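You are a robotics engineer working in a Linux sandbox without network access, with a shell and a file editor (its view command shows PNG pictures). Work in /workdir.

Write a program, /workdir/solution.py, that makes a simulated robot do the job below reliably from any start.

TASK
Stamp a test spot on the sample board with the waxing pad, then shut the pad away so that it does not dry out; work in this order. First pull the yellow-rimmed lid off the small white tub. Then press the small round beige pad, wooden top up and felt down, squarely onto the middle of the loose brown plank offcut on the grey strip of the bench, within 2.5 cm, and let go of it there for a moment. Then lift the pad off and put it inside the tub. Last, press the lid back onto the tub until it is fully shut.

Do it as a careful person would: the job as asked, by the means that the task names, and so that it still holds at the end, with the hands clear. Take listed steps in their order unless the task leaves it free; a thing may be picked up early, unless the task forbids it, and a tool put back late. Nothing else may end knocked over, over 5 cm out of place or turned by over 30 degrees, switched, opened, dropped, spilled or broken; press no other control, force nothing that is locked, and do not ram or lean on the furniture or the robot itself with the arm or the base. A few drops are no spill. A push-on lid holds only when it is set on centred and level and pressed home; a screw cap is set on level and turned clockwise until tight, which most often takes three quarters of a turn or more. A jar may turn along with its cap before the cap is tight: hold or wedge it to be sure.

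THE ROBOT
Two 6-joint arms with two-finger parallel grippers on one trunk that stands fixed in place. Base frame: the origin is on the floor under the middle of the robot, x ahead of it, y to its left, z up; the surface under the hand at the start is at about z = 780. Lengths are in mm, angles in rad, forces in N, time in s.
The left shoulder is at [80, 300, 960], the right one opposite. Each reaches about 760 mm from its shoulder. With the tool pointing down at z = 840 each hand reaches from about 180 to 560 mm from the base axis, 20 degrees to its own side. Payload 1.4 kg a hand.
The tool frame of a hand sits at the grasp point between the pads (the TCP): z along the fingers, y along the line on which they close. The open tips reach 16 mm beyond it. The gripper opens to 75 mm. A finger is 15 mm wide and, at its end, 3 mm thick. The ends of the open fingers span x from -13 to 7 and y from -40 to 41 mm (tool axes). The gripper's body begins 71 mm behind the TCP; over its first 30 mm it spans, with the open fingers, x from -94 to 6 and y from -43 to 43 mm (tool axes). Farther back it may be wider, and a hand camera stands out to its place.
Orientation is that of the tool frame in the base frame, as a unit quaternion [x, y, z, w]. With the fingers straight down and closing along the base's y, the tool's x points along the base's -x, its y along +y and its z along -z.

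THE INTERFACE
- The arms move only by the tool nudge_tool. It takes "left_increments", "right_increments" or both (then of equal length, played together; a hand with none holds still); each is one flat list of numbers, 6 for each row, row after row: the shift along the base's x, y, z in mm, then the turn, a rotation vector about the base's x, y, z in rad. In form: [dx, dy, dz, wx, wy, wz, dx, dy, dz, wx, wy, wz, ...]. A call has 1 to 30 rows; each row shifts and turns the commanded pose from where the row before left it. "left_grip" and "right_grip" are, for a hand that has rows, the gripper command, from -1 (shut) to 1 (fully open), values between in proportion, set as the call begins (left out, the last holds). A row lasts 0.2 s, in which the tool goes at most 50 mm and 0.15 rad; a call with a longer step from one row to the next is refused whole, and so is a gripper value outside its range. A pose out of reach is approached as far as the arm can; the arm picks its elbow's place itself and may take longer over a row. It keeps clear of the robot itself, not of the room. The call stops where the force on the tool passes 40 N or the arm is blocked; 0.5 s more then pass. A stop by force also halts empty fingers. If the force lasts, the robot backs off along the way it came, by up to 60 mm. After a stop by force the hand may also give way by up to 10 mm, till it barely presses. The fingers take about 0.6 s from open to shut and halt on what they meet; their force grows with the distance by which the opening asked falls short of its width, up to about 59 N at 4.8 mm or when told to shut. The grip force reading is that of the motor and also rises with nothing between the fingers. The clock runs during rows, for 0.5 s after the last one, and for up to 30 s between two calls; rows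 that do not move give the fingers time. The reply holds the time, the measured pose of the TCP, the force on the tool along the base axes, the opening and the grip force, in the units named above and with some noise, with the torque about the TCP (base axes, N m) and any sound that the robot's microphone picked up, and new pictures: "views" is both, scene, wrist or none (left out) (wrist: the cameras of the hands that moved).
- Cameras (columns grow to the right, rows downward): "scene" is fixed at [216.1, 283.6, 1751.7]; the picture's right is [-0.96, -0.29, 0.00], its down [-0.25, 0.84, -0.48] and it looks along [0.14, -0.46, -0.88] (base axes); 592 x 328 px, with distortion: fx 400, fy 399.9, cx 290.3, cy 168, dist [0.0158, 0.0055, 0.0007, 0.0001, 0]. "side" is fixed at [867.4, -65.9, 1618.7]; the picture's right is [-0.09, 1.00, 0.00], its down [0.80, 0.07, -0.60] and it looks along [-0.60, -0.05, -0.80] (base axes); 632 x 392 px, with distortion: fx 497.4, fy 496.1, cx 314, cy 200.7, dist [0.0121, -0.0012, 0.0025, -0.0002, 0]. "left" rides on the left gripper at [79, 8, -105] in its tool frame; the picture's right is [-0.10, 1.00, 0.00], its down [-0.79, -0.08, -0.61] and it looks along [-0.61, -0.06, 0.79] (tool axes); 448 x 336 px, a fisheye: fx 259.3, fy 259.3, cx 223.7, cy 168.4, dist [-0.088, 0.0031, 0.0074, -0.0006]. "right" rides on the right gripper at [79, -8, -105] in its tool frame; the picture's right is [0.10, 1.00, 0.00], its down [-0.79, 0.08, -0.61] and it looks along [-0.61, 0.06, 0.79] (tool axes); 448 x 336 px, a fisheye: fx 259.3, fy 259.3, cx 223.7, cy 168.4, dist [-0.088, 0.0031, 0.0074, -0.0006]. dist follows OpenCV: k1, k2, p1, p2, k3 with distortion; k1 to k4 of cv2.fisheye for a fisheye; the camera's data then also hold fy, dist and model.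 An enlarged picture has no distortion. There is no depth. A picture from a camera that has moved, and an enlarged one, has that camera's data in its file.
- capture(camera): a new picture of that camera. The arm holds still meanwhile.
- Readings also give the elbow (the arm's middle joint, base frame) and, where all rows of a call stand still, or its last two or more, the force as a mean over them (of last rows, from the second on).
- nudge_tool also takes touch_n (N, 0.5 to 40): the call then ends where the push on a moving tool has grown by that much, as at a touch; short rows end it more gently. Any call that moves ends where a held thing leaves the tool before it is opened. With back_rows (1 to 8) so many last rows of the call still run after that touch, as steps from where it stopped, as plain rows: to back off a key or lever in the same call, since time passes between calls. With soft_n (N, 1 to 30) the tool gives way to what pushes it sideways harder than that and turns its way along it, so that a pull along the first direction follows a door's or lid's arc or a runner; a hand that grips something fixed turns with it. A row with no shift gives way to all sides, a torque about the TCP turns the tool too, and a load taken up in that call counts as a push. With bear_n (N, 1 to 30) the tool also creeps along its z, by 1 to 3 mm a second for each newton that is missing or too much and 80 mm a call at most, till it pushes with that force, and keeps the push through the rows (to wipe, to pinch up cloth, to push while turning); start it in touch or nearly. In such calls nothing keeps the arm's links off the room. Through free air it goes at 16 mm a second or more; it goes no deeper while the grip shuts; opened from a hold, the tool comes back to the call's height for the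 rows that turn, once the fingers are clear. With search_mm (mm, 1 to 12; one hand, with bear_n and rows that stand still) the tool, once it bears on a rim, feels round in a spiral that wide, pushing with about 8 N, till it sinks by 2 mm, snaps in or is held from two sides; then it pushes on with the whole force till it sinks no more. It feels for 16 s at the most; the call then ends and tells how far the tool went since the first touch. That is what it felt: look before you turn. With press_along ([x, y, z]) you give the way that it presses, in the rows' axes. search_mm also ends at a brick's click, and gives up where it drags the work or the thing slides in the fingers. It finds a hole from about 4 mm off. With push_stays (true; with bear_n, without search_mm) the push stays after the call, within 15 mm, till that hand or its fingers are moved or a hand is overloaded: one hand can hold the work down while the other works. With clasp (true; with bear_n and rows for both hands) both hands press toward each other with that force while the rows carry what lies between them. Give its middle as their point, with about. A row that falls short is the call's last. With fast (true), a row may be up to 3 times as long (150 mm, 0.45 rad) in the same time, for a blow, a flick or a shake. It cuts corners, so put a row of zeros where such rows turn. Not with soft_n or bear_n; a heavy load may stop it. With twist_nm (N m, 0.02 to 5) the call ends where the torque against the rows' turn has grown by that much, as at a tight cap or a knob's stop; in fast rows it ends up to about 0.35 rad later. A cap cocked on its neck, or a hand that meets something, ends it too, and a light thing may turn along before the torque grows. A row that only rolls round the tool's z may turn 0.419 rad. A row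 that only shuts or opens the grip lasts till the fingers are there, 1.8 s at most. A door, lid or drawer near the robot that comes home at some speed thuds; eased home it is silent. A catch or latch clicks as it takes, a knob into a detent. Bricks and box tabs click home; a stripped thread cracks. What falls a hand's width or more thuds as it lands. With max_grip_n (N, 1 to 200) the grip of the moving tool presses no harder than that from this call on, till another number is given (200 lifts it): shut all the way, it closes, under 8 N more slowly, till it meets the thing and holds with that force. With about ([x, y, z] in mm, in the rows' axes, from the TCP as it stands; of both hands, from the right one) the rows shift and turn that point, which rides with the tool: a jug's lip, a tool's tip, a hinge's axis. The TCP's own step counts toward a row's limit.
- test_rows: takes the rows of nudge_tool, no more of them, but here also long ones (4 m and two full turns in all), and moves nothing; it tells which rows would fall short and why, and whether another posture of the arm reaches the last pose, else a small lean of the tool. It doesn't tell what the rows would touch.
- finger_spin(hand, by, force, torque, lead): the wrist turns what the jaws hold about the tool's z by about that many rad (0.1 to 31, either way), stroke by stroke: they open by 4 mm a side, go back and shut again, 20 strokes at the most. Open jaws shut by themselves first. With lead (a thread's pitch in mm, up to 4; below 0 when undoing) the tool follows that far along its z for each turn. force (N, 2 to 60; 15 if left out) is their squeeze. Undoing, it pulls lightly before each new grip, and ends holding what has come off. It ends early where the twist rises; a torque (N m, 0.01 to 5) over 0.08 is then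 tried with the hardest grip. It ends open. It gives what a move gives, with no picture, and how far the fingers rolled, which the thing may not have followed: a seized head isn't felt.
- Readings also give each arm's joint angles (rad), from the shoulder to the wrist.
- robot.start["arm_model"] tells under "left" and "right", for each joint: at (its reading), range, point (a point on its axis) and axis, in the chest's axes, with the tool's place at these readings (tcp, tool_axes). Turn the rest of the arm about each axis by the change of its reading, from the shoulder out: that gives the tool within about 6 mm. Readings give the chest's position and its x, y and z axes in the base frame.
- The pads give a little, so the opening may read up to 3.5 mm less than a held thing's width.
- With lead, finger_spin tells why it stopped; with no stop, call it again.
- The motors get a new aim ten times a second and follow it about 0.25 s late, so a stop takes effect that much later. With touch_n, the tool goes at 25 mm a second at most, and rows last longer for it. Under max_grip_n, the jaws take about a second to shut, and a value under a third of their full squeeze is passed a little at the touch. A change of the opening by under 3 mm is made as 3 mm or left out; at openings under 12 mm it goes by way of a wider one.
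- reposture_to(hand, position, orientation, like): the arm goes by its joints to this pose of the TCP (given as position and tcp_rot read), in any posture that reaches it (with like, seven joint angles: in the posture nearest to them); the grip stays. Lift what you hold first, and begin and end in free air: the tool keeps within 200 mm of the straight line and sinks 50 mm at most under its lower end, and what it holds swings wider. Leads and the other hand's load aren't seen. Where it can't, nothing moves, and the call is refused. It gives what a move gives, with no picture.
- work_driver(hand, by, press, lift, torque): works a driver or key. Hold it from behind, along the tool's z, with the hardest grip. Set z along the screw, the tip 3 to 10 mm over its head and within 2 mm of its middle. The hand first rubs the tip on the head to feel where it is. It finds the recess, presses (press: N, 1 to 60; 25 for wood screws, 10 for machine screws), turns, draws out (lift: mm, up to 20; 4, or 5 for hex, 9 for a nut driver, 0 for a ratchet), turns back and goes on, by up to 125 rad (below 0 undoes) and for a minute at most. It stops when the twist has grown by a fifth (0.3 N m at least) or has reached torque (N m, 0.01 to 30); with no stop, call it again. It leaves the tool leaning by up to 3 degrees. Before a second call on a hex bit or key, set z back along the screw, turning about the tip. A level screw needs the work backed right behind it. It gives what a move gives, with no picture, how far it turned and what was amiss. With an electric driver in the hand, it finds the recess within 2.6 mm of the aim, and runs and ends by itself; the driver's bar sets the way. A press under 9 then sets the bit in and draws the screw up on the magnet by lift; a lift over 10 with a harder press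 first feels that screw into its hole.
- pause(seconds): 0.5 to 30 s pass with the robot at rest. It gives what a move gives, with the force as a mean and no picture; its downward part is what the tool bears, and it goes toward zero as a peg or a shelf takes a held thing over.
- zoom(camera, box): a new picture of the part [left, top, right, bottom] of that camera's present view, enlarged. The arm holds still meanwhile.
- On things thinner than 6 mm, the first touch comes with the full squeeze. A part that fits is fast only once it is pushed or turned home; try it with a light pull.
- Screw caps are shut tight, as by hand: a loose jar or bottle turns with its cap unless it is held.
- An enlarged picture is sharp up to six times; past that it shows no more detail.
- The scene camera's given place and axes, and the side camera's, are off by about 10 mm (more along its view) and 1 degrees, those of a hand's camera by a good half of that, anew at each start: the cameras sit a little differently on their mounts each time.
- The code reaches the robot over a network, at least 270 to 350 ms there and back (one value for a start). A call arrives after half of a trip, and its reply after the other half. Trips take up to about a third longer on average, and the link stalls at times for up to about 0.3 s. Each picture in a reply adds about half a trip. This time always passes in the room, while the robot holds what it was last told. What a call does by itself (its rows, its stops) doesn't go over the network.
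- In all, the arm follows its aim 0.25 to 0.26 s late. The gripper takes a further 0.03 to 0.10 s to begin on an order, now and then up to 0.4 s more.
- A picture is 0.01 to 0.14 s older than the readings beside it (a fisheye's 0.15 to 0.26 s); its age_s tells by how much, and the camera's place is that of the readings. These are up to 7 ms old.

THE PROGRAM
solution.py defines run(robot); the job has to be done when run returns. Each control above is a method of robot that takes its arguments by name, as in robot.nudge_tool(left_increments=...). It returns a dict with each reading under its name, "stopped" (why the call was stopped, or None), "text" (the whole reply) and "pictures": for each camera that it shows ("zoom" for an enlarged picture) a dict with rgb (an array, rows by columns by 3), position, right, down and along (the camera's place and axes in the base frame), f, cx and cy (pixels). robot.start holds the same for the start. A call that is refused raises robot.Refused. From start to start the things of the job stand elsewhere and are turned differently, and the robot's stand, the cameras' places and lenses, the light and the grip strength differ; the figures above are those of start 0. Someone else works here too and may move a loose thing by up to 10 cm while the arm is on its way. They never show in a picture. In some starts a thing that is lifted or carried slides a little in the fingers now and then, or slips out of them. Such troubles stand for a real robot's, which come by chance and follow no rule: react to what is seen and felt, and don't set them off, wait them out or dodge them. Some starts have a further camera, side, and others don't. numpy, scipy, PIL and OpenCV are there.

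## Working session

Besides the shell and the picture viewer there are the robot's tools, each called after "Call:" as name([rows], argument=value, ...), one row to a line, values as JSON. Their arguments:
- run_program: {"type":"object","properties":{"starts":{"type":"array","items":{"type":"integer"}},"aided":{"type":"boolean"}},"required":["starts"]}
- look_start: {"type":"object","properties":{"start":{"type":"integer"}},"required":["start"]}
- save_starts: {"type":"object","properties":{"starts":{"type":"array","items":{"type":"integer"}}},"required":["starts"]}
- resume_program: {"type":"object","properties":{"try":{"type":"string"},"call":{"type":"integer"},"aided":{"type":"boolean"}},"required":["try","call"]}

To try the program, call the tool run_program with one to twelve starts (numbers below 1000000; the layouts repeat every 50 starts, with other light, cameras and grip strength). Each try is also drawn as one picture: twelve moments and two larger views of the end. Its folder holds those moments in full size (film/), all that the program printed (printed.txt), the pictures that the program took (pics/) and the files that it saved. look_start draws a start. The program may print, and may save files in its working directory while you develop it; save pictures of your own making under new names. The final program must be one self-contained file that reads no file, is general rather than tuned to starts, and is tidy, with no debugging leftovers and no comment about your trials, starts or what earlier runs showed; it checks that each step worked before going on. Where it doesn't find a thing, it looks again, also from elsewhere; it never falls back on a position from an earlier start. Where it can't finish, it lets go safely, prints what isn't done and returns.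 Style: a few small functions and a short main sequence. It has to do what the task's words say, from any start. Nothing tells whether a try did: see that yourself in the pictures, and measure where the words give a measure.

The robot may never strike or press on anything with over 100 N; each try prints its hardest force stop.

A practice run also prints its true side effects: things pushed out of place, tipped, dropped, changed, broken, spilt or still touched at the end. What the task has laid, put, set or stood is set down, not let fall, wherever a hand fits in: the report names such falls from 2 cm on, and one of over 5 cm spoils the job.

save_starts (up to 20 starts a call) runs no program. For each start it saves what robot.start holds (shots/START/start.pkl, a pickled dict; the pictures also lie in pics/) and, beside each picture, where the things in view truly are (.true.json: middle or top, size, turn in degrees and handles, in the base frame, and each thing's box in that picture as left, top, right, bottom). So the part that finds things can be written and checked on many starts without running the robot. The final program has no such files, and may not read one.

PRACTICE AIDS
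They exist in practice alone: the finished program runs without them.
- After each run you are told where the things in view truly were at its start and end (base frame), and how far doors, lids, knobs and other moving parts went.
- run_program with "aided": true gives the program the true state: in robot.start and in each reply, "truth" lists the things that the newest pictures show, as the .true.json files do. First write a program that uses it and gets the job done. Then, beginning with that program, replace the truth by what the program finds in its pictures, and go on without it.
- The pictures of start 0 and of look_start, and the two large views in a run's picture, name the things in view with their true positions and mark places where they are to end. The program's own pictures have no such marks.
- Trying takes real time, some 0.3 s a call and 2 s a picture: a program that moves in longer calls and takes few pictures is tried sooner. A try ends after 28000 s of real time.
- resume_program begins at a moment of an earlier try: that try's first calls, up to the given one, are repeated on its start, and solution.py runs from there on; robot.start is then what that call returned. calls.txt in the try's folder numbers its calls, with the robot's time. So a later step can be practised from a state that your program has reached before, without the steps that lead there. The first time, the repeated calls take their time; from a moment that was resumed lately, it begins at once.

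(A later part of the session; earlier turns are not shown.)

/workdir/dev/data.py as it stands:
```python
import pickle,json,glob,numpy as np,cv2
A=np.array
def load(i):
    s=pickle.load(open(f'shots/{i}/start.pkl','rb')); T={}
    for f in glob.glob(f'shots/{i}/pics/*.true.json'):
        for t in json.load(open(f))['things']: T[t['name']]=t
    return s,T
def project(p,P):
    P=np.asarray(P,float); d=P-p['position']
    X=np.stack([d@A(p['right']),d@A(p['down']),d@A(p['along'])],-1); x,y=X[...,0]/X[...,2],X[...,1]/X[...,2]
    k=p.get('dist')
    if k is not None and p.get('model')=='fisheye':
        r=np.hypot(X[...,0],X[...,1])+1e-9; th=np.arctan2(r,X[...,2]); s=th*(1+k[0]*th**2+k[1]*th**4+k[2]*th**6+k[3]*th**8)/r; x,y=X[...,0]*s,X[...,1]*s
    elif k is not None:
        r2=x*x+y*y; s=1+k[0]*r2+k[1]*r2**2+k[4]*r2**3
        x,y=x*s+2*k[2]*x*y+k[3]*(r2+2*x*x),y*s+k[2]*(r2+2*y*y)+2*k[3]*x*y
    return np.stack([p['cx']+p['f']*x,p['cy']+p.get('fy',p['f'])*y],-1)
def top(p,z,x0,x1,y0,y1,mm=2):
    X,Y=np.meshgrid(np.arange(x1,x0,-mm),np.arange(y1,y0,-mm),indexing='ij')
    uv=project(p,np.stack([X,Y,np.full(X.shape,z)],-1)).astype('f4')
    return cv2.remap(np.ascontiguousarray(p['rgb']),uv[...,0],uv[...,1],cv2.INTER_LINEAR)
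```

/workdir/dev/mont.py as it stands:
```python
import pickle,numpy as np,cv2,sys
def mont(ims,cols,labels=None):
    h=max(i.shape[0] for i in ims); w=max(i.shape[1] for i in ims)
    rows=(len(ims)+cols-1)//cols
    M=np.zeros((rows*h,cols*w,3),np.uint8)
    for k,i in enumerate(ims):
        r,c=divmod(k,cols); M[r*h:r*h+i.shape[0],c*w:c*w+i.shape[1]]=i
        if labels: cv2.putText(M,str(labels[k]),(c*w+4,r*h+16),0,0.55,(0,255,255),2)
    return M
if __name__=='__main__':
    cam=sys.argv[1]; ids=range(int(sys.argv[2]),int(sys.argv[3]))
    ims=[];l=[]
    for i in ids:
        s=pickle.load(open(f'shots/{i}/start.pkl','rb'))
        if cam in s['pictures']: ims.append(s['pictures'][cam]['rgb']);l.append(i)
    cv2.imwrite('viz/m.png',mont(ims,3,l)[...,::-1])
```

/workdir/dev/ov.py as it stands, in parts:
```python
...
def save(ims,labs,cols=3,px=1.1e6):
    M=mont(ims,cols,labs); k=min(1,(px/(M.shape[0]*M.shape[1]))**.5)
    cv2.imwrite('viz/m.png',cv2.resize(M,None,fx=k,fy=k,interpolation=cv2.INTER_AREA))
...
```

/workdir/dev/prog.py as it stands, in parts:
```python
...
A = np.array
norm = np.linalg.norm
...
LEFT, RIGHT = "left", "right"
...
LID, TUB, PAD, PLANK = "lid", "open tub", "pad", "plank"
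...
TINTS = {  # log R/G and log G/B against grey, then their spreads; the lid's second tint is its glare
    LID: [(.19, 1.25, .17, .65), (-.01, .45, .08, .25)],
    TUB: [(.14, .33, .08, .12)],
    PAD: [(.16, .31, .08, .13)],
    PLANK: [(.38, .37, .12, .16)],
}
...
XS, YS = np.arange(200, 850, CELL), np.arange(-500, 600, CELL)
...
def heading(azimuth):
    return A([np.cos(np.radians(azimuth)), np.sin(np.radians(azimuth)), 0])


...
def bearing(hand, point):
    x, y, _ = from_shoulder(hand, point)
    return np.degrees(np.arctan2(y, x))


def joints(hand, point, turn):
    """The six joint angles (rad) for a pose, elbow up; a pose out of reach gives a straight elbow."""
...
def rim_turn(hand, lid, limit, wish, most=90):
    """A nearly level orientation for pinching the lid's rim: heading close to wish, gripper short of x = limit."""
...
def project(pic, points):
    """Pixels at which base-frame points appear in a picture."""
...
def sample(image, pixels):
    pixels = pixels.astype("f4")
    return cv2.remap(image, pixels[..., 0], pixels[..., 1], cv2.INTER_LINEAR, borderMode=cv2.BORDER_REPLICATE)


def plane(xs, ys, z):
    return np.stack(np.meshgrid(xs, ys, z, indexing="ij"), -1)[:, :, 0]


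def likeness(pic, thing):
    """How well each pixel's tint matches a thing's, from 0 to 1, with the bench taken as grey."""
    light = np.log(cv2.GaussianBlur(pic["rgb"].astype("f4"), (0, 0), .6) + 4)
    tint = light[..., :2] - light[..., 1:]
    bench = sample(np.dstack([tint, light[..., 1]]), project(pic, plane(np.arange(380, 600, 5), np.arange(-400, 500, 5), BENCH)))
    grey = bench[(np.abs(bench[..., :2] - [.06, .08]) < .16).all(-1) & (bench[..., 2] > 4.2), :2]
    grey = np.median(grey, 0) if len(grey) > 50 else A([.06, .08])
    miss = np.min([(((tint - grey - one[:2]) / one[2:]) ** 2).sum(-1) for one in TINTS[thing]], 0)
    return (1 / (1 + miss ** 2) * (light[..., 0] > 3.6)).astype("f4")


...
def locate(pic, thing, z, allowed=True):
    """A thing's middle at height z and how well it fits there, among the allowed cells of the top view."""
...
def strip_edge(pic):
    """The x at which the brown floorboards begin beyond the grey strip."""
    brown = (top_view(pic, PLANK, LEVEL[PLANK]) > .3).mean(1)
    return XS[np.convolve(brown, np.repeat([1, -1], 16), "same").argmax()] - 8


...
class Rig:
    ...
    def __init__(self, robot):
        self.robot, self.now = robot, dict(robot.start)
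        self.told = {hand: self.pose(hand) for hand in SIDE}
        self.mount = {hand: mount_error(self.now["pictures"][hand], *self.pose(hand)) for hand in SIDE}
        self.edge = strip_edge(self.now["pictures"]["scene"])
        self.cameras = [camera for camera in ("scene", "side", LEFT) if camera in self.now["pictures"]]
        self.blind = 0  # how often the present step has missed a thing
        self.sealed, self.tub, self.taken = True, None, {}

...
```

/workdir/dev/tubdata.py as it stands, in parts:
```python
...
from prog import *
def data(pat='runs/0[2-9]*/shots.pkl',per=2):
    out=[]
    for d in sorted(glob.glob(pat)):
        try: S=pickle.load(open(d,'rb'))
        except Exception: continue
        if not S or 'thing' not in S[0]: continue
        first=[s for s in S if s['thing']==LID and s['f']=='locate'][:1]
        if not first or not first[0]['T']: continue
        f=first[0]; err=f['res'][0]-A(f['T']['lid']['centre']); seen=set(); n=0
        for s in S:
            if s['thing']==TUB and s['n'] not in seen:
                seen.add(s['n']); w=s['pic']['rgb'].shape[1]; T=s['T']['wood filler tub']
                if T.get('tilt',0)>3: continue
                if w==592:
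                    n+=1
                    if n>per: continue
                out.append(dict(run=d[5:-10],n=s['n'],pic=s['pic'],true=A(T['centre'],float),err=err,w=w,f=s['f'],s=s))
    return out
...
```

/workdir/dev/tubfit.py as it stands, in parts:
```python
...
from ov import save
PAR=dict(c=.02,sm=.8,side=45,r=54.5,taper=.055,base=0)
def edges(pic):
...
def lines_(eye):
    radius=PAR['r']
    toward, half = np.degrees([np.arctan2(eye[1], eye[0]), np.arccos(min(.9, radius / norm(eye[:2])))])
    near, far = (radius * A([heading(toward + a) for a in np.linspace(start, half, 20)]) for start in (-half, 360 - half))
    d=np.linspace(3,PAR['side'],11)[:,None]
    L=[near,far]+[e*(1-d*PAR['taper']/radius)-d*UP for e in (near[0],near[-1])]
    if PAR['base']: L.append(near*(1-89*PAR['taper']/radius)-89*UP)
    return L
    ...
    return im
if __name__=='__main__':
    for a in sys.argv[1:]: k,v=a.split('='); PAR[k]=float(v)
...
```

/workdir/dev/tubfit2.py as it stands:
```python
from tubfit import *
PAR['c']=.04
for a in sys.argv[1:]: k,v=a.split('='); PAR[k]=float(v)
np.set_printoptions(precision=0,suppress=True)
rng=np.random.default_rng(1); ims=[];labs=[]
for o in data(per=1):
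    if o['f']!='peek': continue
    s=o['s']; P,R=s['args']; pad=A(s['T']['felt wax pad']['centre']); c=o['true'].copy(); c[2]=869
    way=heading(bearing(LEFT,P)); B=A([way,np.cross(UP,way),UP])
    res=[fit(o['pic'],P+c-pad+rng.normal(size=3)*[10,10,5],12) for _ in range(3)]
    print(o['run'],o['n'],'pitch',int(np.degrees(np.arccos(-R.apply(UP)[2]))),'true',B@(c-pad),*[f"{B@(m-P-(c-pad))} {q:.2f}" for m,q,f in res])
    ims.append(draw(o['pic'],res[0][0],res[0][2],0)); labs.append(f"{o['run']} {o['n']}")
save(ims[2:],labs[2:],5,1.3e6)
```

View /workdir/viz/m.png

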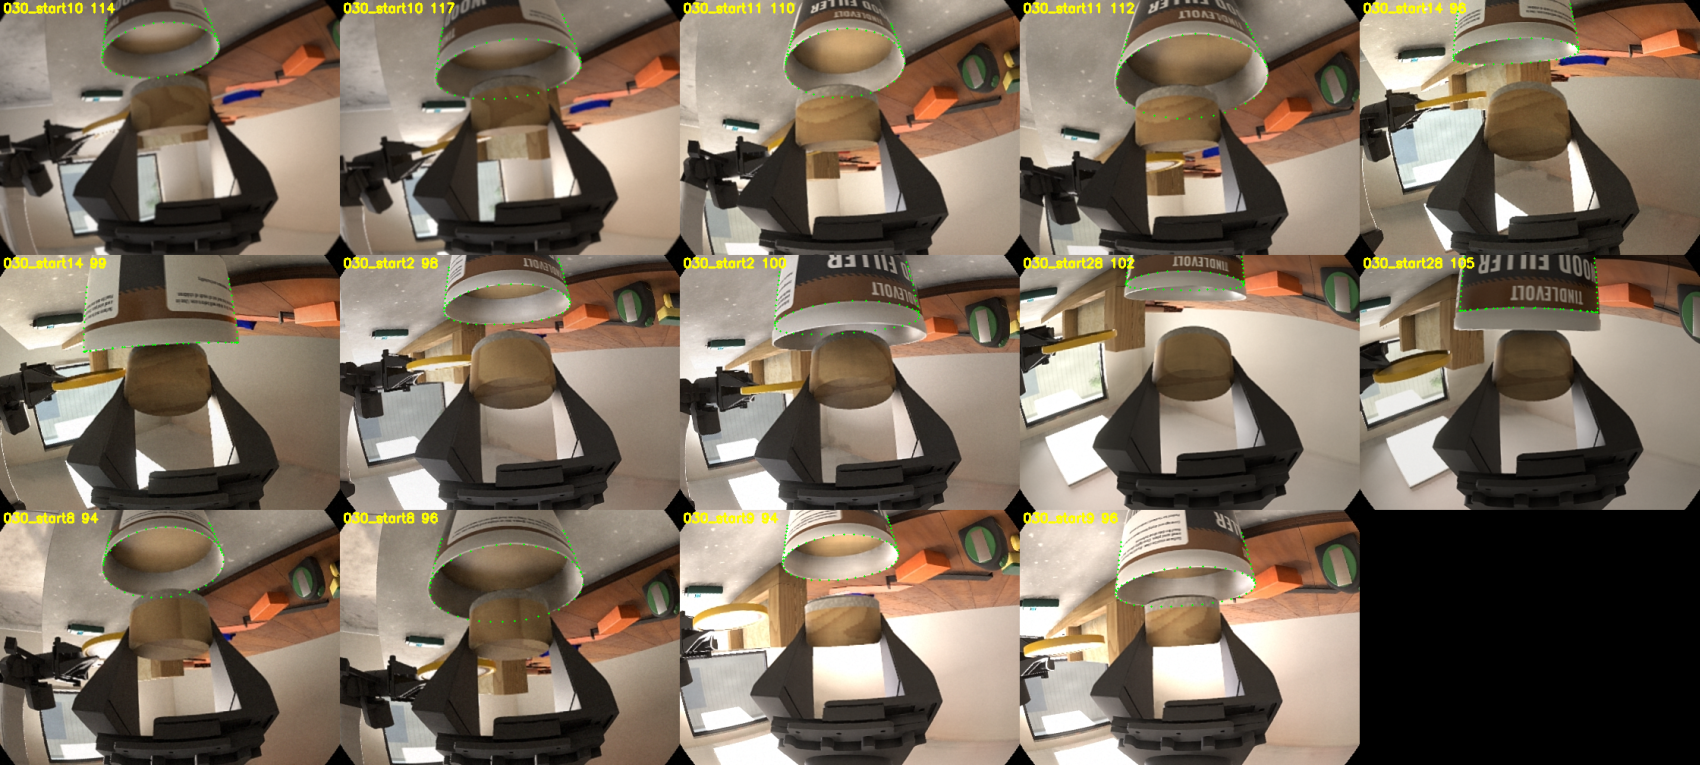

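```bash
cd /workdir; python3 - <<'E'
import re
s=open('dev/tubfit.py').read()
s=s.replace("""    d=np.linspace(3,PAR['side'],11)[:,None]
    L=[near,far]+[e*(1-d*PAR['taper']/radius)-d*UP for e in (near[0],near[-1])]""","""    d=np.linspace(PAR['col']+3,PAR['side'],11)[:,None]
    L=[near,far,near[::2]-PAR['col']*UP]+[e*PAR['rb']/radius-d*UP for e in (near[0],near[-1])]""").replace("PAR=dict(c=.02","PAR=dict(col=11,rb=52.5,c=.04")
open('dev/tubfit.py','w').write(s)
E
for a in "" "col=9" "rb=51.5" "rb=53.5"; do echo "== $a"; python3 dev/tubfit.py $a; python3 dev/tubfit2.py $a | cut -c5-12,16-24,45- | awk 'NR%2==1'; done
```

```text
== 
30 mean [ 0.4 -1. ] sd [0.9 1.8] max 4.0 fit [0.57, 0.77, 0.83] false [0.2, 0.37]
start0 1pitch 23 ] [-16.  15.  -3.] 0.21 [-22.   8. -20.] 0.22 [-17.   7. -22.] 0.22
start10  pitch 47.] [  4.  -3. -13.] 0.59 [  4.  -3. -13.] 0.59 [  4.  -3. -13.] 0.59
start11  pitch 33.] [-1. -2. -8.] 0.63 [-2. -2. -7.] 0.63 [-2. -2. -7.] 0.63
start14 pitch 64 ] [ 3.  3. -6.] 0.68 [ 3.  3. -6.] 0.68 [ 3.  3. -6.] 0.68
start2 9itch 57 t [-1.  1. -6.] 0.71 [-1.  1. -6.] 0.71 [-1.  1. -6.] 0.71
start28  pitch 71.] [ 7.  6. -5.] 0.71 [ 7.  6. -5.] 0.70 [ 6.  6. -5.] 0.71
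start8 9itch 41 t [ 2. -0. -8.] 0.62 [ 2. -0. -8.] 0.62 [ 2. -0. -8.] 0.62
start9 9itch 51 t [ 0. -0. -8.] 0.72 [ 0. -0. -8.] 0.72 [ 0. -0. -8.] 0.72
== col=9
30 mean [ 0.3 -0.9] sd [0.9 1.7] max 3.9 fit [0.58, 0.77, 0.83] false [0.2, 0.33]
start0 1pitch 23 ] [-23.  17.  -2.] 0.22 [-44. -30. -16.] 0.25 [-18.   8. -22.] 0.22
start10  pitch 47.] [  4.  -3. -13.] 0.57 [  4.  -3. -13.] 0.57 [  4.  -3. -13.] 0.57
start11  pitch 33.] [-3. -2. -8.] 0.62 [-2. -2. -8.] 0.62 [-3. -2. -7.] 0.62
start14 pitch 64 ] [ 3.  3. -6.] 0.62 [ 3.  3. -6.] 0.62 [ 3.  3. -6.] 0.62
start2 9itch 57 t [-2.  1. -6.] 0.67 [-1.  1. -6.] 0.67 [-1.  1. -6.] 0.67
start28  pitch 71.] [ 5.  6. -5.] 0.65 [ 5.  6. -5.] 0.64 [ 5.  6. -5.] 0.65
start8 9itch 41 t [ 2. -0. -8.] 0.61 [ 1. -0. -8.] 0.61 [ 1. -0. -8.] 0.61
start9 9itch 51 t [-0. -0. -8.] 0.70 [-0. -0. -8.] 0.70 [-0. -0. -8.] 0.70
== rb=51.5
30 mean [ 0.4 -1.1] sd [1.  1.7] max 3.9 fit [0.56, 0.77, 0.83] false [0.2, 0.3]
start0 1pitch 23 ] [-16.   6. -22.] 0.22 [-44. -29. -15.] 0.26 [-17.   7. -21.] 0.22
start10  pitch 47.] [  3.  -3. -12.] 0.59 [  3.  -3. -12.] 0.59 [  3.  -3. -12.] 0.59
start11  pitch 33.] [-2. -2. -8.] 0.64 [-2. -2. -8.] 0.64 [-2. -2. -8.] 0.64
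start14 pitch 64 ] [ 2.  3. -6.] 0.66 [ 2.  3. -6.] 0.66 [ 2.  3. -6.] 0.66
start2 9itch 57 t [-3.  1. -6.] 0.70 [-3.  1. -6.] 0.70 [-3.  1. -6.] 0.70
start28  pitch 71.] [ 3.  6. -5.] 0.69 [ 3.  6. -5.] 0.69 [ 3.  6. -5.] 0.69
start8 9itch 41 t [ 1. -0. -8.] 0.62 [ 1. -0. -7.] 0.62 [ 1. -0. -8.] 0.62
start9 9itch 51 t [-1. -0. -7.] 0.71 [-1. -0. -7.] 0.71 [-1. -0. -7.] 0.71
== rb=53.5
30 mean [ 0.6 -0.8] sd [0.9 1.9] max 4.2 fit [0.57, 0.77, 0.83] false [0.2, 0.33]
start0 1pitch 23 ] [-16.  16.  -3.] 0.21 [-27.  15. -21.] 0.23 [-17.  16.  -3.] 0.22
start10  pitch 47.] [  5.  -3. -13.] 0.59 [  5.  -3. -13.] 0.59 [  5.  -3. -13.] 0.59
start11  pitch 33.] [-1. -2. -8.] 0.63 [-1. -2. -9.] 0.63 [-1. -2. -8.] 0.63
start14 pitch 64 ] [ 5.  3. -6.] 0.69 [ 5.  3. -6.] 0.69 [ 5.  3. -6.] 0.69
start2 9itch 57 t [ 1.  1. -7.] 0.69 [ 1.  1. -7.] 0.69 [ 2.  1. -7.] 0.69
start28  pitch 71.] [ 8.  6. -5.] 0.71 [ 8.  6. -5.] 0.72 [ 8.  6. -5.] 0.72
start8 9itch 41 t [ 3. -0. -8.] 0.61 [ 2. -0. -8.] 0.61 [ 2.  0. -8.] 0.61
start9 9itch 51 t [ 2. -0. -9.] 0.72 [ 2. -0. -9.] 0.72 [ 2. -0. -9.] 0.72
```

```bash
cd /workdir; cat > dev/lidstat.py <<'E'
import sys,pickle,glob; sys.path.insert(0,'dev')
import prog; from prog import *
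import data
D=[]
for d in sorted(glob.glob('runs/0[2-9]*/shots.pkl')):
    try: S=pickle.load(open(d,'rb'))
    except Exception: continue
    if not S or 'thing' not in S[0]: continue
    L=[s for s in S if s['thing']==LID and s['f']=='locate' and s['T'] and s['pic']['rgb'].shape[1]==592]
    for s in L[1:2]+L[-2:-1]: D.append((d[5:-10],s['pic'],A(s['T']['lid']['centre'],float)))
for i in list(range(30))+list(range(50,80)):
    s,T=data.load(i)
    for c in ('scene','side'): D.append((f'{c}{i}',s['pictures'][c],A(T['lid']['centre'],float)))
def stat():
    R=[]
    for n,p,c in D:
        m,f=locate(p,LID,c[2],(XS[:,None]<750)&(YS>-400)); far=np.hypot(XS[:,None]-c[0],YS-c[1])>130
        R.append((n,f,norm(m-c),locate(p,LID,c[2],(XS[:,None]<750)&(YS>-400)&far)[1]))
    R.sort(key=lambda r:r[1]); print([(r[0],round(float(r[1]),2),int(r[2])) for r in R[:8]],'median',np.median([r[1] for r in R]).round(2),'false',np.sort([r[3] for r in R])[-4:].round(2),'far',[(r[0],int(r[2])) for r in R if r[2]>45])
if __name__=='__main__':
    stat()
    import inspect
    src=inspect.getsource(prog.likeness)
    for cap in (1.5,1.3):
        exec(src.replace("tint = light[..., :2] - light[..., 1:]",f"tint = np.minimum(light[..., :2] - light[..., 1:], {cap})"),prog.__dict__); stat()
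    for T in ([(.19, 1.25, .17, .65), (-.01, .45, .06, .2)],[(.19, 1.25, .2, .6), (.02, .5, .08, .2)]):
        prog.TINTS[LID]=T; stat()
E
python3 dev/lidstat.py
```

```text
[('side70', 0.2, 8), ('030_start10', 0.2, 24), ('side22', 0.2, 12), ('side20', 0.22, 4), ('030_start10', 0.22, 36), ('side51', 0.23, 13), ('side26', 0.28, 5), ('025_start0', 0.28, 29)] median 0.51 false [0.31 0.31 0.32 0.32] far []
[('side70', 0.2, 8), ('030_start10', 0.2, 24), ('side22', 0.2, 12), ('side20', 0.22, 4), ('030_start10', 0.22, 36), ('side51', 0.23, 13), ('side26', 0.28, 5), ('025_start0', 0.28, 29)] median 0.51 false [0.31 0.31 0.32 0.32] far []
[('side70', 0.2, 8), ('030_start10', 0.2, 24), ('side22', 0.2, 12), ('side20', 0.22, 4), ('030_start10', 0.22, 36), ('side51', 0.23, 13), ('side26', 0.28, 5), ('025_start0', 0.28, 29)] median 0.51 false [0.31 0.31 0.32 0.32] far []
[('side22', 0.19, 12), ('030_start10', 0.2, 25), ('side20', 0.22, 4), ('side70', 0.23, 8), ('030_start10', 0.23, 36), ('side51', 0.26, 14), ('027_start6', 0.28, 15), ('030_start28', 0.28, 13)] median 0.53 false [0.31 0.31 0.32 0.32] far []
[('side70', 0.22, 8), ('side22', 0.22, 12), ('030_start10', 0.23, 24), ('030_start10', 0.23, 36), ('side51', 0.26, 13), ('side20', 0.26, 4), ('scene0', 0.3, 29), ('023_start4', 0.3, 27)] median 0.55 false [0.3  0.3  0.3  0.31] far []
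```

```bash
cd /workdir; cat > dev/lidv.py <<'E'
from lidstat import *
from ov import save
ims=[];labs=[];seen=set()
for n,p,c in D:
    if n in sys.argv[1:] and n not in seen:
        seen.add(n); u=project(p,c).astype(int)
        im=cv2.cvtColor(np.ascontiguousarray(p['rgb']),cv2.COLOR_RGB2BGR); lk=cv2.cvtColor((likeness(p,LID)*255).astype('u1'),cv2.COLOR_GRAY2BGR)
        for x in (im,lk):
            x=cv2.copyMakeBorder(x,55,55,55,55,0)[u[1]:u[1]+110,u[0]:u[0]+110]
            ims.append(cv2.resize(x,None,fx=2,fy=2,interpolation=cv2.INTER_CUBIC)); labs.append(n)
save(ims,labs,6)
for n,p,c in D:
    m,f=locate(p,LID,c[2],(XS[:,None]<750)&(YS>-400)&(np.hypot(XS[:,None]-c[0],YS-c[1])>130))
    if f>.24: print(n,m.round(),round(float(f),2),end='; ')
E
python3 dev/lidv.py side70 side22 side20 side51 side26 025_start0
```

```text
025_start1 [692. 200. 904.] 0.31; 025_start1 [709. 204. 872.] 0.32; 027_start1 [691. 200. 906.] 0.31; 027_start1 [706. 204. 879.] 0.31; scene1 [711. 205. 868.] 0.32; 
```

View /workdir/viz/m.png

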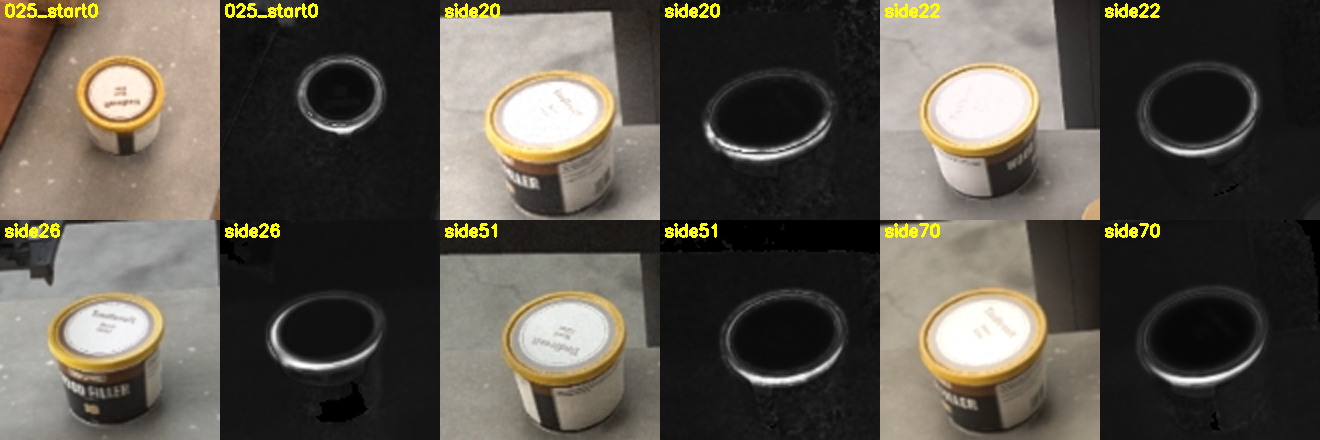

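```bash
cd /workdir; cat > dev/lidt.py <<'E'
from lidstat import *
H=np.zeros((300,400,3),'u1')
def tints(pic):
    light=np.log(cv2.GaussianBlur(pic["rgb"].astype("f4"), (0, 0), .6) + 4); tint=light[...,:2]-light[...,1:]
    bench = sample(np.dstack([tint, light[..., 1]]), project(pic, plane(np.arange(380, 600, 5), np.arange(-400, 500, 5), BENCH)))
    return tint-np.median(bench[(np.abs(bench[..., :2] - [.06, .08]) < .16).all(-1) & (bench[..., 2] > 4.2), :2],0)
L=[];B=[]
for n,p,c in D:
    m,f=locate(p,LID,c[2],np.hypot(XS[:,None]-c[0],YS-c[1])<50); t=tints(p)
    L.append(sample(t,project(p,m+54.5*A([[heading(a) for a in range(0,360,4)]])))[0])
    P=plane(np.arange(250,700,5),np.arange(-500,500,5),790); b=sample(t,project(p,P)); u=project(p,P)
    B.append(b[norm(u-project(p,c),axis=2)>50])
for X,ch in((np.vstack(L),1),(np.vstack(B),2)):
    h=np.histogram2d(X[:,0],X[:,1],[np.linspace(-.3,.7,101),np.linspace(-.2,1.8,201)])[0]
    H[...,ch]=cv2.resize((np.log1p(h)/np.log1p(h.max())*255).astype('u1'),(400,300),interpolation=0)
H=cv2.resize(H,None,fx=2,fy=2,interpolation=0)
for v in np.arange(0,1.8,.2): cv2.putText(H,f'{v:.1f}',(int((v+.2)*400),12),0,.4,(255,255,255)); cv2.line(H,(int((v+.2)*400),0),(int((v+.2)*400),600),(70,70,70))
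for v in np.arange(-.2,.7,.1): cv2.putText(H,f'{v:.1f}',(0,int((v+.3)*600)),0,.4,(255,255,255)); cv2.line(H,(0,int((v+.3)*600)),(800,int((v+.3)*600)),(70,70,70))
cv2.imwrite('viz/m.png',H)
E
python3 dev/lidt.py
```

```text
(no output)
```

View /workdir/viz/m.png

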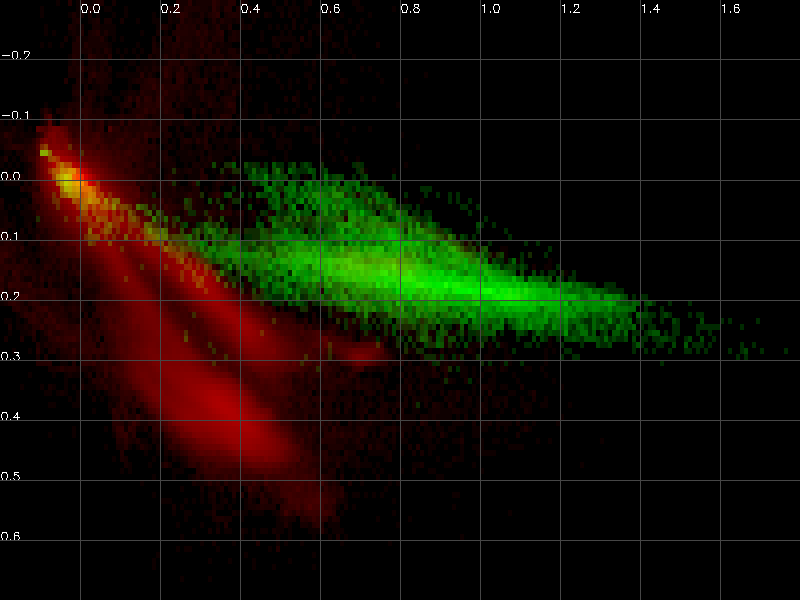

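```bash
cd /workdir; cp dev/prog.py dev/prog_v2.py; cat dev/refit.py; cat > /tmp/t.py <<'E'
import sys; sys.path.insert(0,'dev')
from lidstat import *
prog.TINTS[LID]=[(.19, 1.25, .17, .65), (.11,.68,.1,.23), (-.01, .45, .08, .25)]; stat()
E
python3 /tmp/t.py
```

```text
import sys,pickle,time,glob; sys.path.insert(0,'dev')
from prog import *
from multiprocessing import Pool
np.set_printoptions(precision=0,suppress=True,linewidth=200); cv2.setNumThreads(1)
def one(a):
    r,s=a; rng=np.random.default_rng(s['n']); g=s['args'][0]; m,f=fit_disc(s['pic'],s['thing'],g)
    old=s['res'][0] if isinstance(s['res'],tuple) else s['res']
    d=[norm(fit_disc(s['pic'],s['thing'],m+rng.normal(0,1,3)*[16,16,8])[0]-m) for _ in range(3)]
    return r,s['n'],s['at'],s['thing'],f,None if old is None else m-old,d
if __name__=='__main__':
    J=[(r,s) for r in sorted(sum([glob.glob('runs/'+a) for a in sys.argv[1:]],[])) for s in pickle.load(open(f'{r}/shots.pkl','rb')) if s['f']=='fit_disc']
    t0=time.process_time(); one(J[0]); print('time',(time.process_time()-t0)/4)
    R=Pool().map(one,J)
    for r,n,at,th,f,o,d in R:
        if max(d)>4 or o is None or norm(o)>9 or f<.5: print(r[5:],n,at,f'{f:.2f}','vs old',o,'perturbed',A(d))
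    for th in(LID,PAD): print(th,len(R),'fit x100',100*np.percentile([r[4] for r in R if r[3]==th],[0,10,50]),'spread x10',10*np.percentile([r[6] for r in R if r[3]==th],[50,90,99]))
[('side70', 0.23, 8), ('030_start10', 0.26, 34), ('side22', 0.26, 12), ('side20', 0.26, 4), ('side51', 0.29, 13), ('023_start4', 0.3, 26), ('030_start10', 0.3, 24), ('side26', 0.33, 6)] median 0.63 false [0.34 0.35 0.35 0.35] far []
```

```bash
cd /workdir; grep -E "^ *[0-9.]+ (13[3-9]|140) " runs/030_start11/log.txt | cut -c8-260; echo; grep -E "^ *[0-9.]+ (14[3-9]|15[0-3]) " runs/030_start28/log.txt | cut -c8-260
```

```text
134 lay_lid:450 nud r(461 -151 900) F(-2 1 4) o8 | tub(469 -102 825)0 lid(2 9 11)15 pad(477 -114 800)0 pl(444 251)
135 lay_lid:451 nud r(461 -152 900) F(-2 1 3) o24 | tub(469 -102 825)0 lid(2 9 7)10 pad(477 -114 800)0 pl(444 251)
136 lay_lid:452 nud r(443 -180 928) F(-18 14 12) o24 | tub(469 -102 825)0 lid(0 6 5)6 pad(477 -114 800)0 pl(444 251) !! ['the right forearm leant on something, up to 28 N']
137 lay_lid:453 nud r(441 -189 939) F(-8 5 2) o24 | tub(469 -102 825)0 lid(0 6 5)6 pad(477 -114 800)0 pl(444 251) !! ['the right forearm leant on something, up to 31 N', 'stopped in row 2 (right hand): the force on the tool passed its limit at 40 N (the
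138 centre_lid:458 nud r(440 -187 942) F(-4 3 -4) o24 | tub(469 -102 825)0 lid(0 6 5)6 pad(477 -114 800)0 pl(444 251)
139 centre_lid:458 nud r(409 -369 978) F(6 -6 1) o24 | tub(469 -102 825)0 lid(0 6 5)6 pad(477 -114 800)0 pl(444 251) !! ['the right forearm leant on something, up to 5 N']
140 centre_lid:458 nud r(304 -498 1008) F(2 -2 1) o24 | tub(469 -102 825)0 lid(0 6 5)6 pad(477 -114 800)0 pl(444 251)

143 centre_lid:475 nud r(673 -79 879) F(-8 -3 -2) o0 | tub(648 -159 825)0 lid(0 0 1)0 pad(662 -170 800)0 pl(587 200)
144 centre_lid:476 nud r(672 -78 938) F(-5 -2 -1) o0 | tub(648 -159 825)0 lid(0 0 1)0 pad(662 -170 800)0 pl(587 200)
145 press_lid:483 nud r(646 -156 918) F(6 2 1) o0 | tub(648 -159 825)0 lid(0 0 1)0 pad(662 -170 800)0 pl(587 200)
146 press_lid:484 nud r(647 -160 916) F(6 1 0) o0 | tub(648 -159 825)0 lid(0 0 1)0 pad(662 -170 800)0 pl(587 200)
147 press_lid:486 nud r(647 -160 908) F(2 1 0) o0 | tub(648 -159 825)0 lid(0 0 1)0 pad(662 -170 800)0 pl(587 200)
148 press_lid:488 nud r(642 -162 900) F(-3 -0 3) o0 | tub(648 -159 825)0 lid(0 -1 1)0 pad(662 -170 800)0 pl(587 200)
149 press_lid:488 nud r(646 -161 897) F(-5 -1 7) o0 | tub(648 -159 825)0 lid(0 -1 1)0 pad(662 -170 800)0 pl(587 200)
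150 press_lid:488 nud r(653 -160 894) F(-2 1 10) o0 | tub(648 -159 825)0 lid(0 -1 1)0 pad(662 -170 800)0 pl(587 200)
151 press_lid:488 nud r(667 -155 901) F(-0 -0 2) o0 | tub(648 -159 825)0 lid(0 0 0)0 pad(662 -170 800)0 pl(587 200) !! ['heard: snap', 'stopped in row 8 (right hand): the arm was blocked (hand on something outside); the commanded pose is now the measure
152 press_lid:490 nud r(642 -162 939) F(3 0 -1) o0 | tub(648 -159 825)0 lid(0 0 0)0 pad(662 -170 800)0 pl(587 200)
153 let_go:580 nud l(300 499 1008) F(0 -0 0) o75 | tub(648 -159 825)0 lid(0 0 0)0 pad(662 -170 800)0 pl(587 200)
```

```bash
cd /workdir; cat > solution.py <<'E'
import numpy as np, cv2
from scipy.spatial.transform import Rotation as Rot
def run(robot):
    r=robot.start
    def show(r):
        R=Rot.from_quat(r['right_tcp_rot']); print(r['right_position'],R.as_euler('ZYZ',degrees=True).round(),r['right_joint angles'],r['right_elbow'],r['right_wrist_force'],[l for l in r['text'].split('\n') if 'leant' in l])
    show(r)
    ims=[robot.capture(camera=c)['pictures'][c]['rgb'] for c in ('scene','side')]
    cv2.imwrite('v.png',np.hstack([cv2.resize(i,None,fx=480/i.shape[0],fy=480/i.shape[0]) for i in ims])[...,::-1])
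    z=Rot.from_quat(r['right_tcp_rot']).apply([0,0,1]); z[2]=0
    for i in range(3): show(robot.nudge_tool(right_increments=[*(z*5),0,0,0]*3+[0]*12))
E
```

```text
(no output)
```

Call:
resume_program(try="030_start11", call=136)

```text
start 11: the program ran to its end; ended at 231 s after 5 calls; force stops 0; side effects: filler tub is still touched; picture: runs/032_start11/film.png
truly, at the start (base frame, mm): wood filler tub middle [472.0, -95.0, 825.0], turned -153.0 degrees; felt wax pad middle [413.0, 32.0, 796.0], turned -115.0 degrees; plank offcut middle [444.0, 251.0, 787.0], turned 114.0 degrees; lid middle [472.0, -95.0, 868.0], turned -153.0 degrees; floor wax tin middle [420.0, 530.0, 794.0], turned 90.0 degrees; moisture meter middle [445.0, -550.0, 791.0], turned 180.0 degrees; rubber mallet middle [690.0, 220.0, 827.0], turned 98.0 degrees; spray bottle middle [700.0, 520.0, 933.0], turned -100.0 degrees; tape measure middle [665.0, 0.0, 831.0], turned 120.0 degrees; tapping block middle [770.0, -138.0, 813.0], turned 38.0 degrees; spray bottle trigger middle [706.0, 556.0, 1023.0], turned to -0.0 degrees (shut 0.0, open 20.0)
truly, at the end (base frame, mm): wood filler tub middle [469.0, -101.0, 825.0], turned -153.0 degrees; felt wax pad middle [478.0, -113.0, 800.0], turned -124.0 degrees; plank offcut middle [444.0, 251.0, 787.0], turned 114.0 degrees; lid middle [470.0, -94.0, 873.0], turned -139.0 degrees; floor wax tin middle [420.0, 530.0, 794.0], turned 90.0 degrees; tape measure middle [665.0, 0.0, 831.0], turned 120.0 degrees; tapping block middle [770.0, -138.0, 813.0], turned 38.0 degrees; moisture meter middle [445.0, -550.0, 791.0], turned 180.0 degrees; spray bottle trigger middle [706.0, 556.0, 1023.0], turned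 to -0.0 degrees (shut 0.0, open 20.0); spray bottle middle [700.0, 520.0, 933.0], turned -100.0 degrees; pull bar middle [890.0, -115.0, 810.0], turned 67.0 degrees
truly, parts that move: spray bottle trigger turns from 0 (shut) to 20 (open) degrees: -0 at the start, -0 to -0 on the way, -0 at the end
[442.6, -179.6, 927.8] [ 88. 100.  92.] [-0.106, 0.892, 0.0, 1.346, 1.333, 0.183, -0.408] [284.0, -324.0, 1125.9] [-18.0, 14.7, 11.9] ['the right forearm leant on something, up to 28 N']
[446.2, -177.6, 914.0] [ 87. 100.  92.] [-0.103, 0.869, 0.0, 1.428, 1.129, 0.18, -0.258] [281.0, -322.8, 1130.2] [-8.6, 5.3, 7.6] ['the right forearm leant on something, up to 29 N']
[454.4, -175.3, 893.6] [ 85. 100.  91.] [-0.099, 0.857, 0.0, 1.527, 0.831, 0.178, -0.065] [278.0, -322.1, 1133.0] [-1.7, 0.6, 2.2] ['the right forearm leant on something, up to 26 N']
[456.7, -171.0, 887.0] [84. 99. 92.] [-0.093, 0.831, 0.0, 1.627, 0.574, 0.162, 0.148] [273.8, -319.9, 1138.1] [3.0, -6.0, -1.0] ['the right forearm leant on something, up to 8 N']
```

View /workdir/runs/032_start11/v.png

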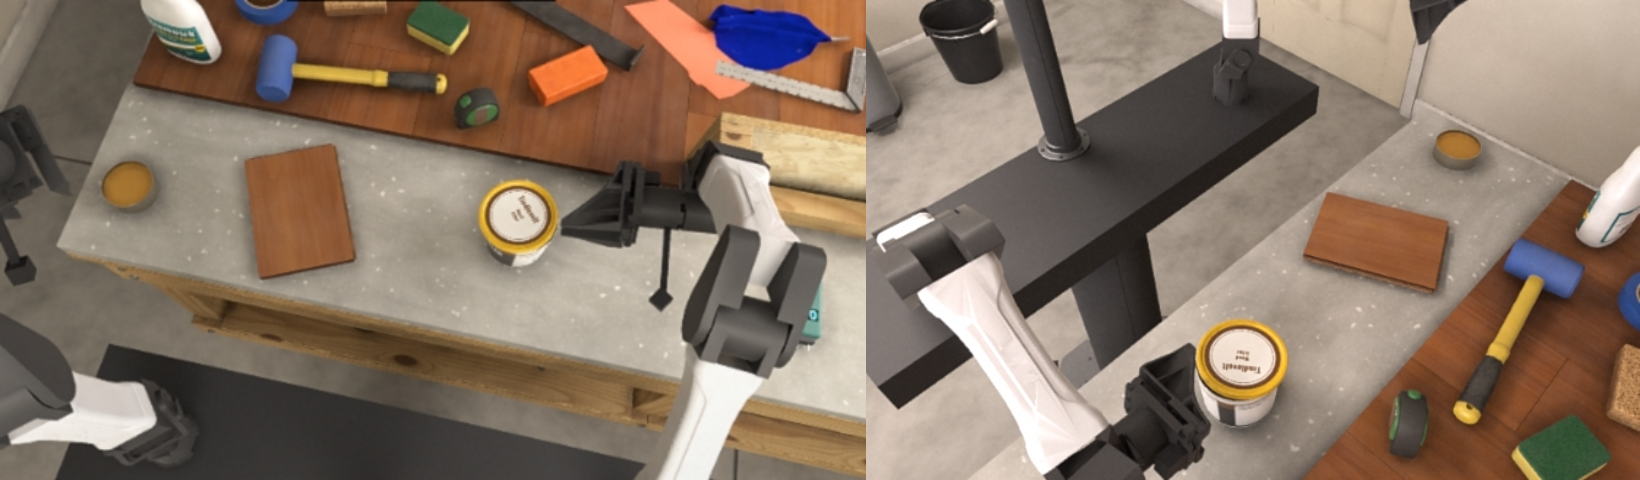

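```bash
cd /workdir; cat > dev/plan2.py <<'E'
import sys; sys.path.insert(0,'dev')
from prog import *
import data
L=[]
for i in range(30):
    s,T=data.load(i); L.append((i,A(T['lid']['centre'],float),strip_edge(s['pictures']['scene']),T))
if __name__=='__main__':
  for i,lid,edge,T in sorted(L,key=lambda l:l[1][1]):
    r,rt=rim_turn(RIGHT,lid,edge-50,90); l,lt=rim_turn(LEFT,lid,edge,r-140); a,at=rim_turn(RIGHT,lid,edge-50,90,80)
    def q(h,az,t,b): j=joints(h,lid-b*heading(az),t); return f"J5 {j[4]:.2f} dip {np.degrees(j[1:4].sum()):4.0f}"
    print(i,lid[:2].astype(int),int(edge),f"b{bearing(RIGHT,lid):3.0f} | R {r:3.0f}",q(RIGHT,r,rt,100),f"| L {l:4.0f} {r-l:3.0f}",q(LEFT,l,lt,100),f"| lay {a:3.0f}",q(RIGHT,a,at,45),q(RIGHT,a,at,100))
E
python3 dev/plan2.py
```

```text
0 [ 458 -253] 599 b  7 | R  47 J5 0.17 dip  128 | L  -94 141 J5 0.49 dip   90 | lay  65 J5 0.17 dip  177 J5 0.22 dip  217
14 [ 542 -232] 632 b  8 | R  54 J5 0.18 dip  101 | L  -84 138 J5 0.59 dip   90 | lay  68 J5 0.19 dip  157 J5 0.18 dip  194
24 [ 428 -228] 594 b 11 | R  51 J5 0.16 dip  151 | L  -89 140 J5 0.58 dip   90 | lay  67 J5 0.17 dip  179 J5 0.23 dip  221
10 [ 424 -217] 594 b 13 | R  53 J5 0.16 dip  152 | L  -87 140 J5 0.62 dip   90 | lay  69 J5 0.17 dip  180 J5 0.23 dip  221
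7 [ 508 -201] 649 b 12 | R  58 J5 0.16 dip  117 | L  -82 141 J5 0.61 dip   90 | lay  72 J5 0.18 dip  165 J5 0.19 dip  204
21 [ 581 -200] 694 b 11 | R  61 J5 0.16 dip   90 | L  -78 139 J5 0.64 dip   90 | lay  73 J5 0.19 dip  156 J5 0.18 dip  189
26 [ 483 -200] 617 b 13 | R  55 J5 0.18 dip  113 | L  -84 139 J5 0.59 dip   90 | lay  71 J5 0.18 dip  164 J5 0.19 dip  205
12 [ 438 -183] 639 b 17 | R  57 J5 0.16 dip  130 | L  -84 141 J5 0.60 dip   90 | lay  75 J5 0.17 dip  179 J5 0.22 dip  219
3 [ 585 -181] 699 b 13 | R  63 J5 0.17 dip   90 | L  -76 139 J5 0.63 dip   90 | lay  73 J5 0.21 dip  146 J5 0.17 dip  177
15 [ 550 -174] 719 b 14 | R  62 J5 0.17 dip  102 | L  -78 140 J5 0.61 dip   90 | lay  74 J5 0.20 dip  153 J5 0.18 dip  187
13 [ 455 -161] 659 b 19 | R  61 J5 0.17 dip  127 | L  -81 143 J5 0.60 dip   90 | lay  77 J5 0.18 dip  170 J5 0.20 dip  211
28 [ 654 -159] 692 b 13 | R  51 J5 0.47 dip   90 | L  -64 115 J5 0.83 dip   90 | lay  51 J5 0.60 dip  108 J5 0.51 dip  111
2 [ 573 -143] 712 b 17 | R  67 J5 0.17 dip   90 | L  -73 140 J5 0.65 dip   90 | lay  77 J5 0.21 dip  147 J5 0.17 dip  177
8 [ 463 -140] 644 b 22 | R  64 J5 0.18 dip  113 | L  -82 145 J5 0.54 dip   90 | lay  80 J5 0.18 dip  164 J5 0.19 dip  205
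1 [ 371 -121] 604 b 30 | R  66 J5 0.17 dip  145 | L -102 167 J5 0.19 dip   90 | lay  84 J5 0.17 dip  178 J5 0.23 dip  222
23 [ 421 -110] 649 b 28 | R  70 J5 0.16 dip  132 | L  -93 162 J5 0.29 dip   90 | lay  86 J5 0.18 dip  174 J5 0.21 dip  215
22 [ 449 -106] 732 b 27 | R  69 J5 0.18 dip  113 | L  -88 157 J5 0.35 dip   90 | lay  85 J5 0.18 dip  164 J5 0.19 dip  205
25 [ 531 -106] 639 b 22 | R  70 J5 0.18 dip  101 | L  -71 141 J5 0.65 dip   90 | lay  74 J5 0.29 dip  128 J5 0.21 dip  148
17 [ 403 -104] 659 b 30 | R  70 J5 0.16 dip  130 | L  -98 167 J5 0.20 dip   90 | lay  88 J5 0.17 dip  180 J5 0.23 dip  219
4 [ 462 -101] 667 b 26 | R  70 J5 0.17 dip  114 | L  -85 155 J5 0.39 dip   90 | lay  86 J5 0.18 dip  169 J5 0.20 dip  207
20 [432 -98] 654 b 29 | R  71 J5 0.16 dip  116 | L  -91 161 J5 0.29 dip   90 | lay  87 J5 0.18 dip  168 J5 0.20 dip  209
27 [588 -98] 647 b 21 | R  59 J5 0.43 dip   95 | L  -75 134 J5 0.51 dip   90 | lay  59 J5 0.57 dip  109 J5 0.47 dip  113
9 [581 -95] 634 b 21 | R  55 J5 0.51 dip   98 | L  -73 129 J5 0.55 dip   90 | lay  55 J5 0.64 dip  107 J5 0.54 dip  110
11 [472 -95] 612 b 26 | R  72 J5 0.16 dip  116 | L  -84 156 J5 0.39 dip   90 | lay  86 J5 0.18 dip  165 J5 0.19 dip  203
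29 [382 -95] 609 b 32 | R  70 J5 0.16 dip  130 | L  -93 163 J5 0.29 dip   97 | lay  88 J5 0.17 dip  176 J5 0.22 dip  218
16 [489 -76] 699 b 28 | R  74 J5 0.18 dip  101 | L  -81 155 J5 0.39 dip   90 | lay  88 J5 0.19 dip  158 J5 0.18 dip  195
19 [416 -69] 582 b 33 | R  75 J5 0.16 dip  115 | L  -88 163 J5 0.29 dip   97 | lay  91 J5 0.18 dip  167 J5 0.20 dip  209
6 [564 -32] 697 b 28 | R  80 J5 0.17 dip   90 | L  -67 147 J5 0.55 dip   90 | lay  84 J5 0.27 dip  130 J5 0.20 dip  149
18 [495  -6] 664 b 34 | R  84 J5 0.16 dip   90 | L  -83 167 J5 0.20 dip   90 | lay  90 J5 0.25 dip  135 J5 0.19 dip  161
5 [435   6] 672 b 39 | R  85 J5 0.18 dip  101 | L  -84 169 J5 0.17 dip  102 | lay  89 J5 0.30 dip  126 J5 0.21 dip  147
```

```bash
cd /workdir; grep -H "leant" runs/0[12]*/log.txt runs/030*/log.txt | sed 's/runs.//; s/.log.txt: *[0-9.]* / /; s/| tub.*!!//' | cut -c1-150 | head -30
cat > /tmp/t.py <<'E'
import sys; sys.path.insert(0,'dev')
import prog,inspect
exec(inspect.getsource(prog.slack).replace('.155',sys.argv[1]),prog.__dict__)
from plan2 import *
for i,lid,edge,T in sorted(L,key=lambda l:l[1][1])[::2]:
    try:
        r,rt=rim_turn(RIGHT,lid,edge-50,90); l,lt=rim_turn(LEFT,lid,edge,r-140); a,at=rim_turn(RIGHT,lid,edge-50,90,80)
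    except Trouble as e: print(i,e); continue
    def q(h,az,t,b): j=joints(h,lid-b*heading(az),t); return f"J5 {j[4]:.2f} dip {np.degrees(j[1:4].sum()):4.0f}"
    print(i,lid[:2].astype(int),int(edge),f"b{bearing(RIGHT,lid):3.0f} | R {r:3.0f}",q(RIGHT,r,rt,100),f"| L {l:4.0f} {r-l:3.0f}",q(LEFT,l,lt,100),f"| lay {a:3.0f}",q(RIGHT,a,at,100))
E
python3 /tmp/t.py .38
```

```text
030_start11 136 lay_lid:452 nud r(443 -180 928) F(-18 14 12) o24  ['the right forearm leant on something, up to 28 N']
030_start11 137 lay_lid:453 nud r(441 -189 939) F(-8 5 2) o24  ['the right forearm leant on something, up to 31 N', 'stopped in row 2 (right hand): th
030_start11 139 centre_lid:458 nud r(409 -369 978) F(6 -6 1) o24  ['the right forearm leant on something, up to 5 N']
0 [ 458 -253] 599 b  7 | R  37 J5 0.39 dip  123 | L  -98 135 J5 0.41 dip   90 | lay  37 J5 0.39 dip  123
24 [ 428 -228] 594 b 11 | R  39 J5 0.39 dip  130 | L  -99 138 J5 0.38 dip   90 | lay  39 J5 0.39 dip  130
7 [ 508 -201] 649 b 12 | R  46 J5 0.39 dip  111 | L  -92 139 J5 0.40 dip   90 | lay  46 J5 0.41 dip  116
26 [ 483 -200] 617 b 13 | R  45 J5 0.39 dip  112 | L  -94 139 J5 0.39 dip   90 | lay  45 J5 0.40 dip  116
3 [ 585 -181] 699 b 13 | R  51 J5 0.40 dip   95 | L  -80 131 J5 0.55 dip   90 | lay  53 J5 0.40 dip  116
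13 [ 455 -161] 659 b 19 | R  49 J5 0.41 dip  116 | L  -91 141 J5 0.39 dip   90 | lay  49 J5 0.41 dip  116
2 [ 573 -143] 712 b 17 | R  55 J5 0.40 dip   95 | L  -85 140 J5 0.41 dip   90 | lay  57 J5 0.40 dip  116
1 [ 371 -121] 604 b 30 | R  58 J5 0.38 dip  138 | L  -88 145 J5 0.47 dip   99 | lay  58 J5 0.38 dip  138
22 [ 449 -106] 732 b 27 | R  59 J5 0.39 dip  112 | L  -82 141 J5 0.47 dip   94 | lay  59 J5 0.40 dip  116
17 [ 403 -104] 659 b 30 | R  58 J5 0.41 dip  121 | L  -84 141 J5 0.48 dip   99 | lay  58 J5 0.41 dip  121
20 [432 -98] 654 b 29 | R  61 J5 0.38 dip  118 | L  -85 145 J5 0.41 dip   95 | lay  61 J5 0.38 dip  118
9 [581 -95] 634 b 21 | R  55 J5 0.51 dip   98 | L  -73 129 J5 0.55 dip   90 | lay  55 J5 0.54 dip  110
29 [382 -95] 609 b 32 | R  60 J5 0.38 dip  124 | L  -87 147 J5 0.41 dip  100 | lay  60 J5 0.38 dip  124
19 [416 -69] 582 b 33 | R  65 J5 0.38 dip  118 | L  -82 147 J5 0.41 dip  100 | lay  65 J5 0.38 dip  118
18 [495  -6] 664 b 34 | R  72 J5 0.39 dip  101 | L  -69 141 J5 0.48 dip   99 | lay  74 J5 0.39 dip  117
```

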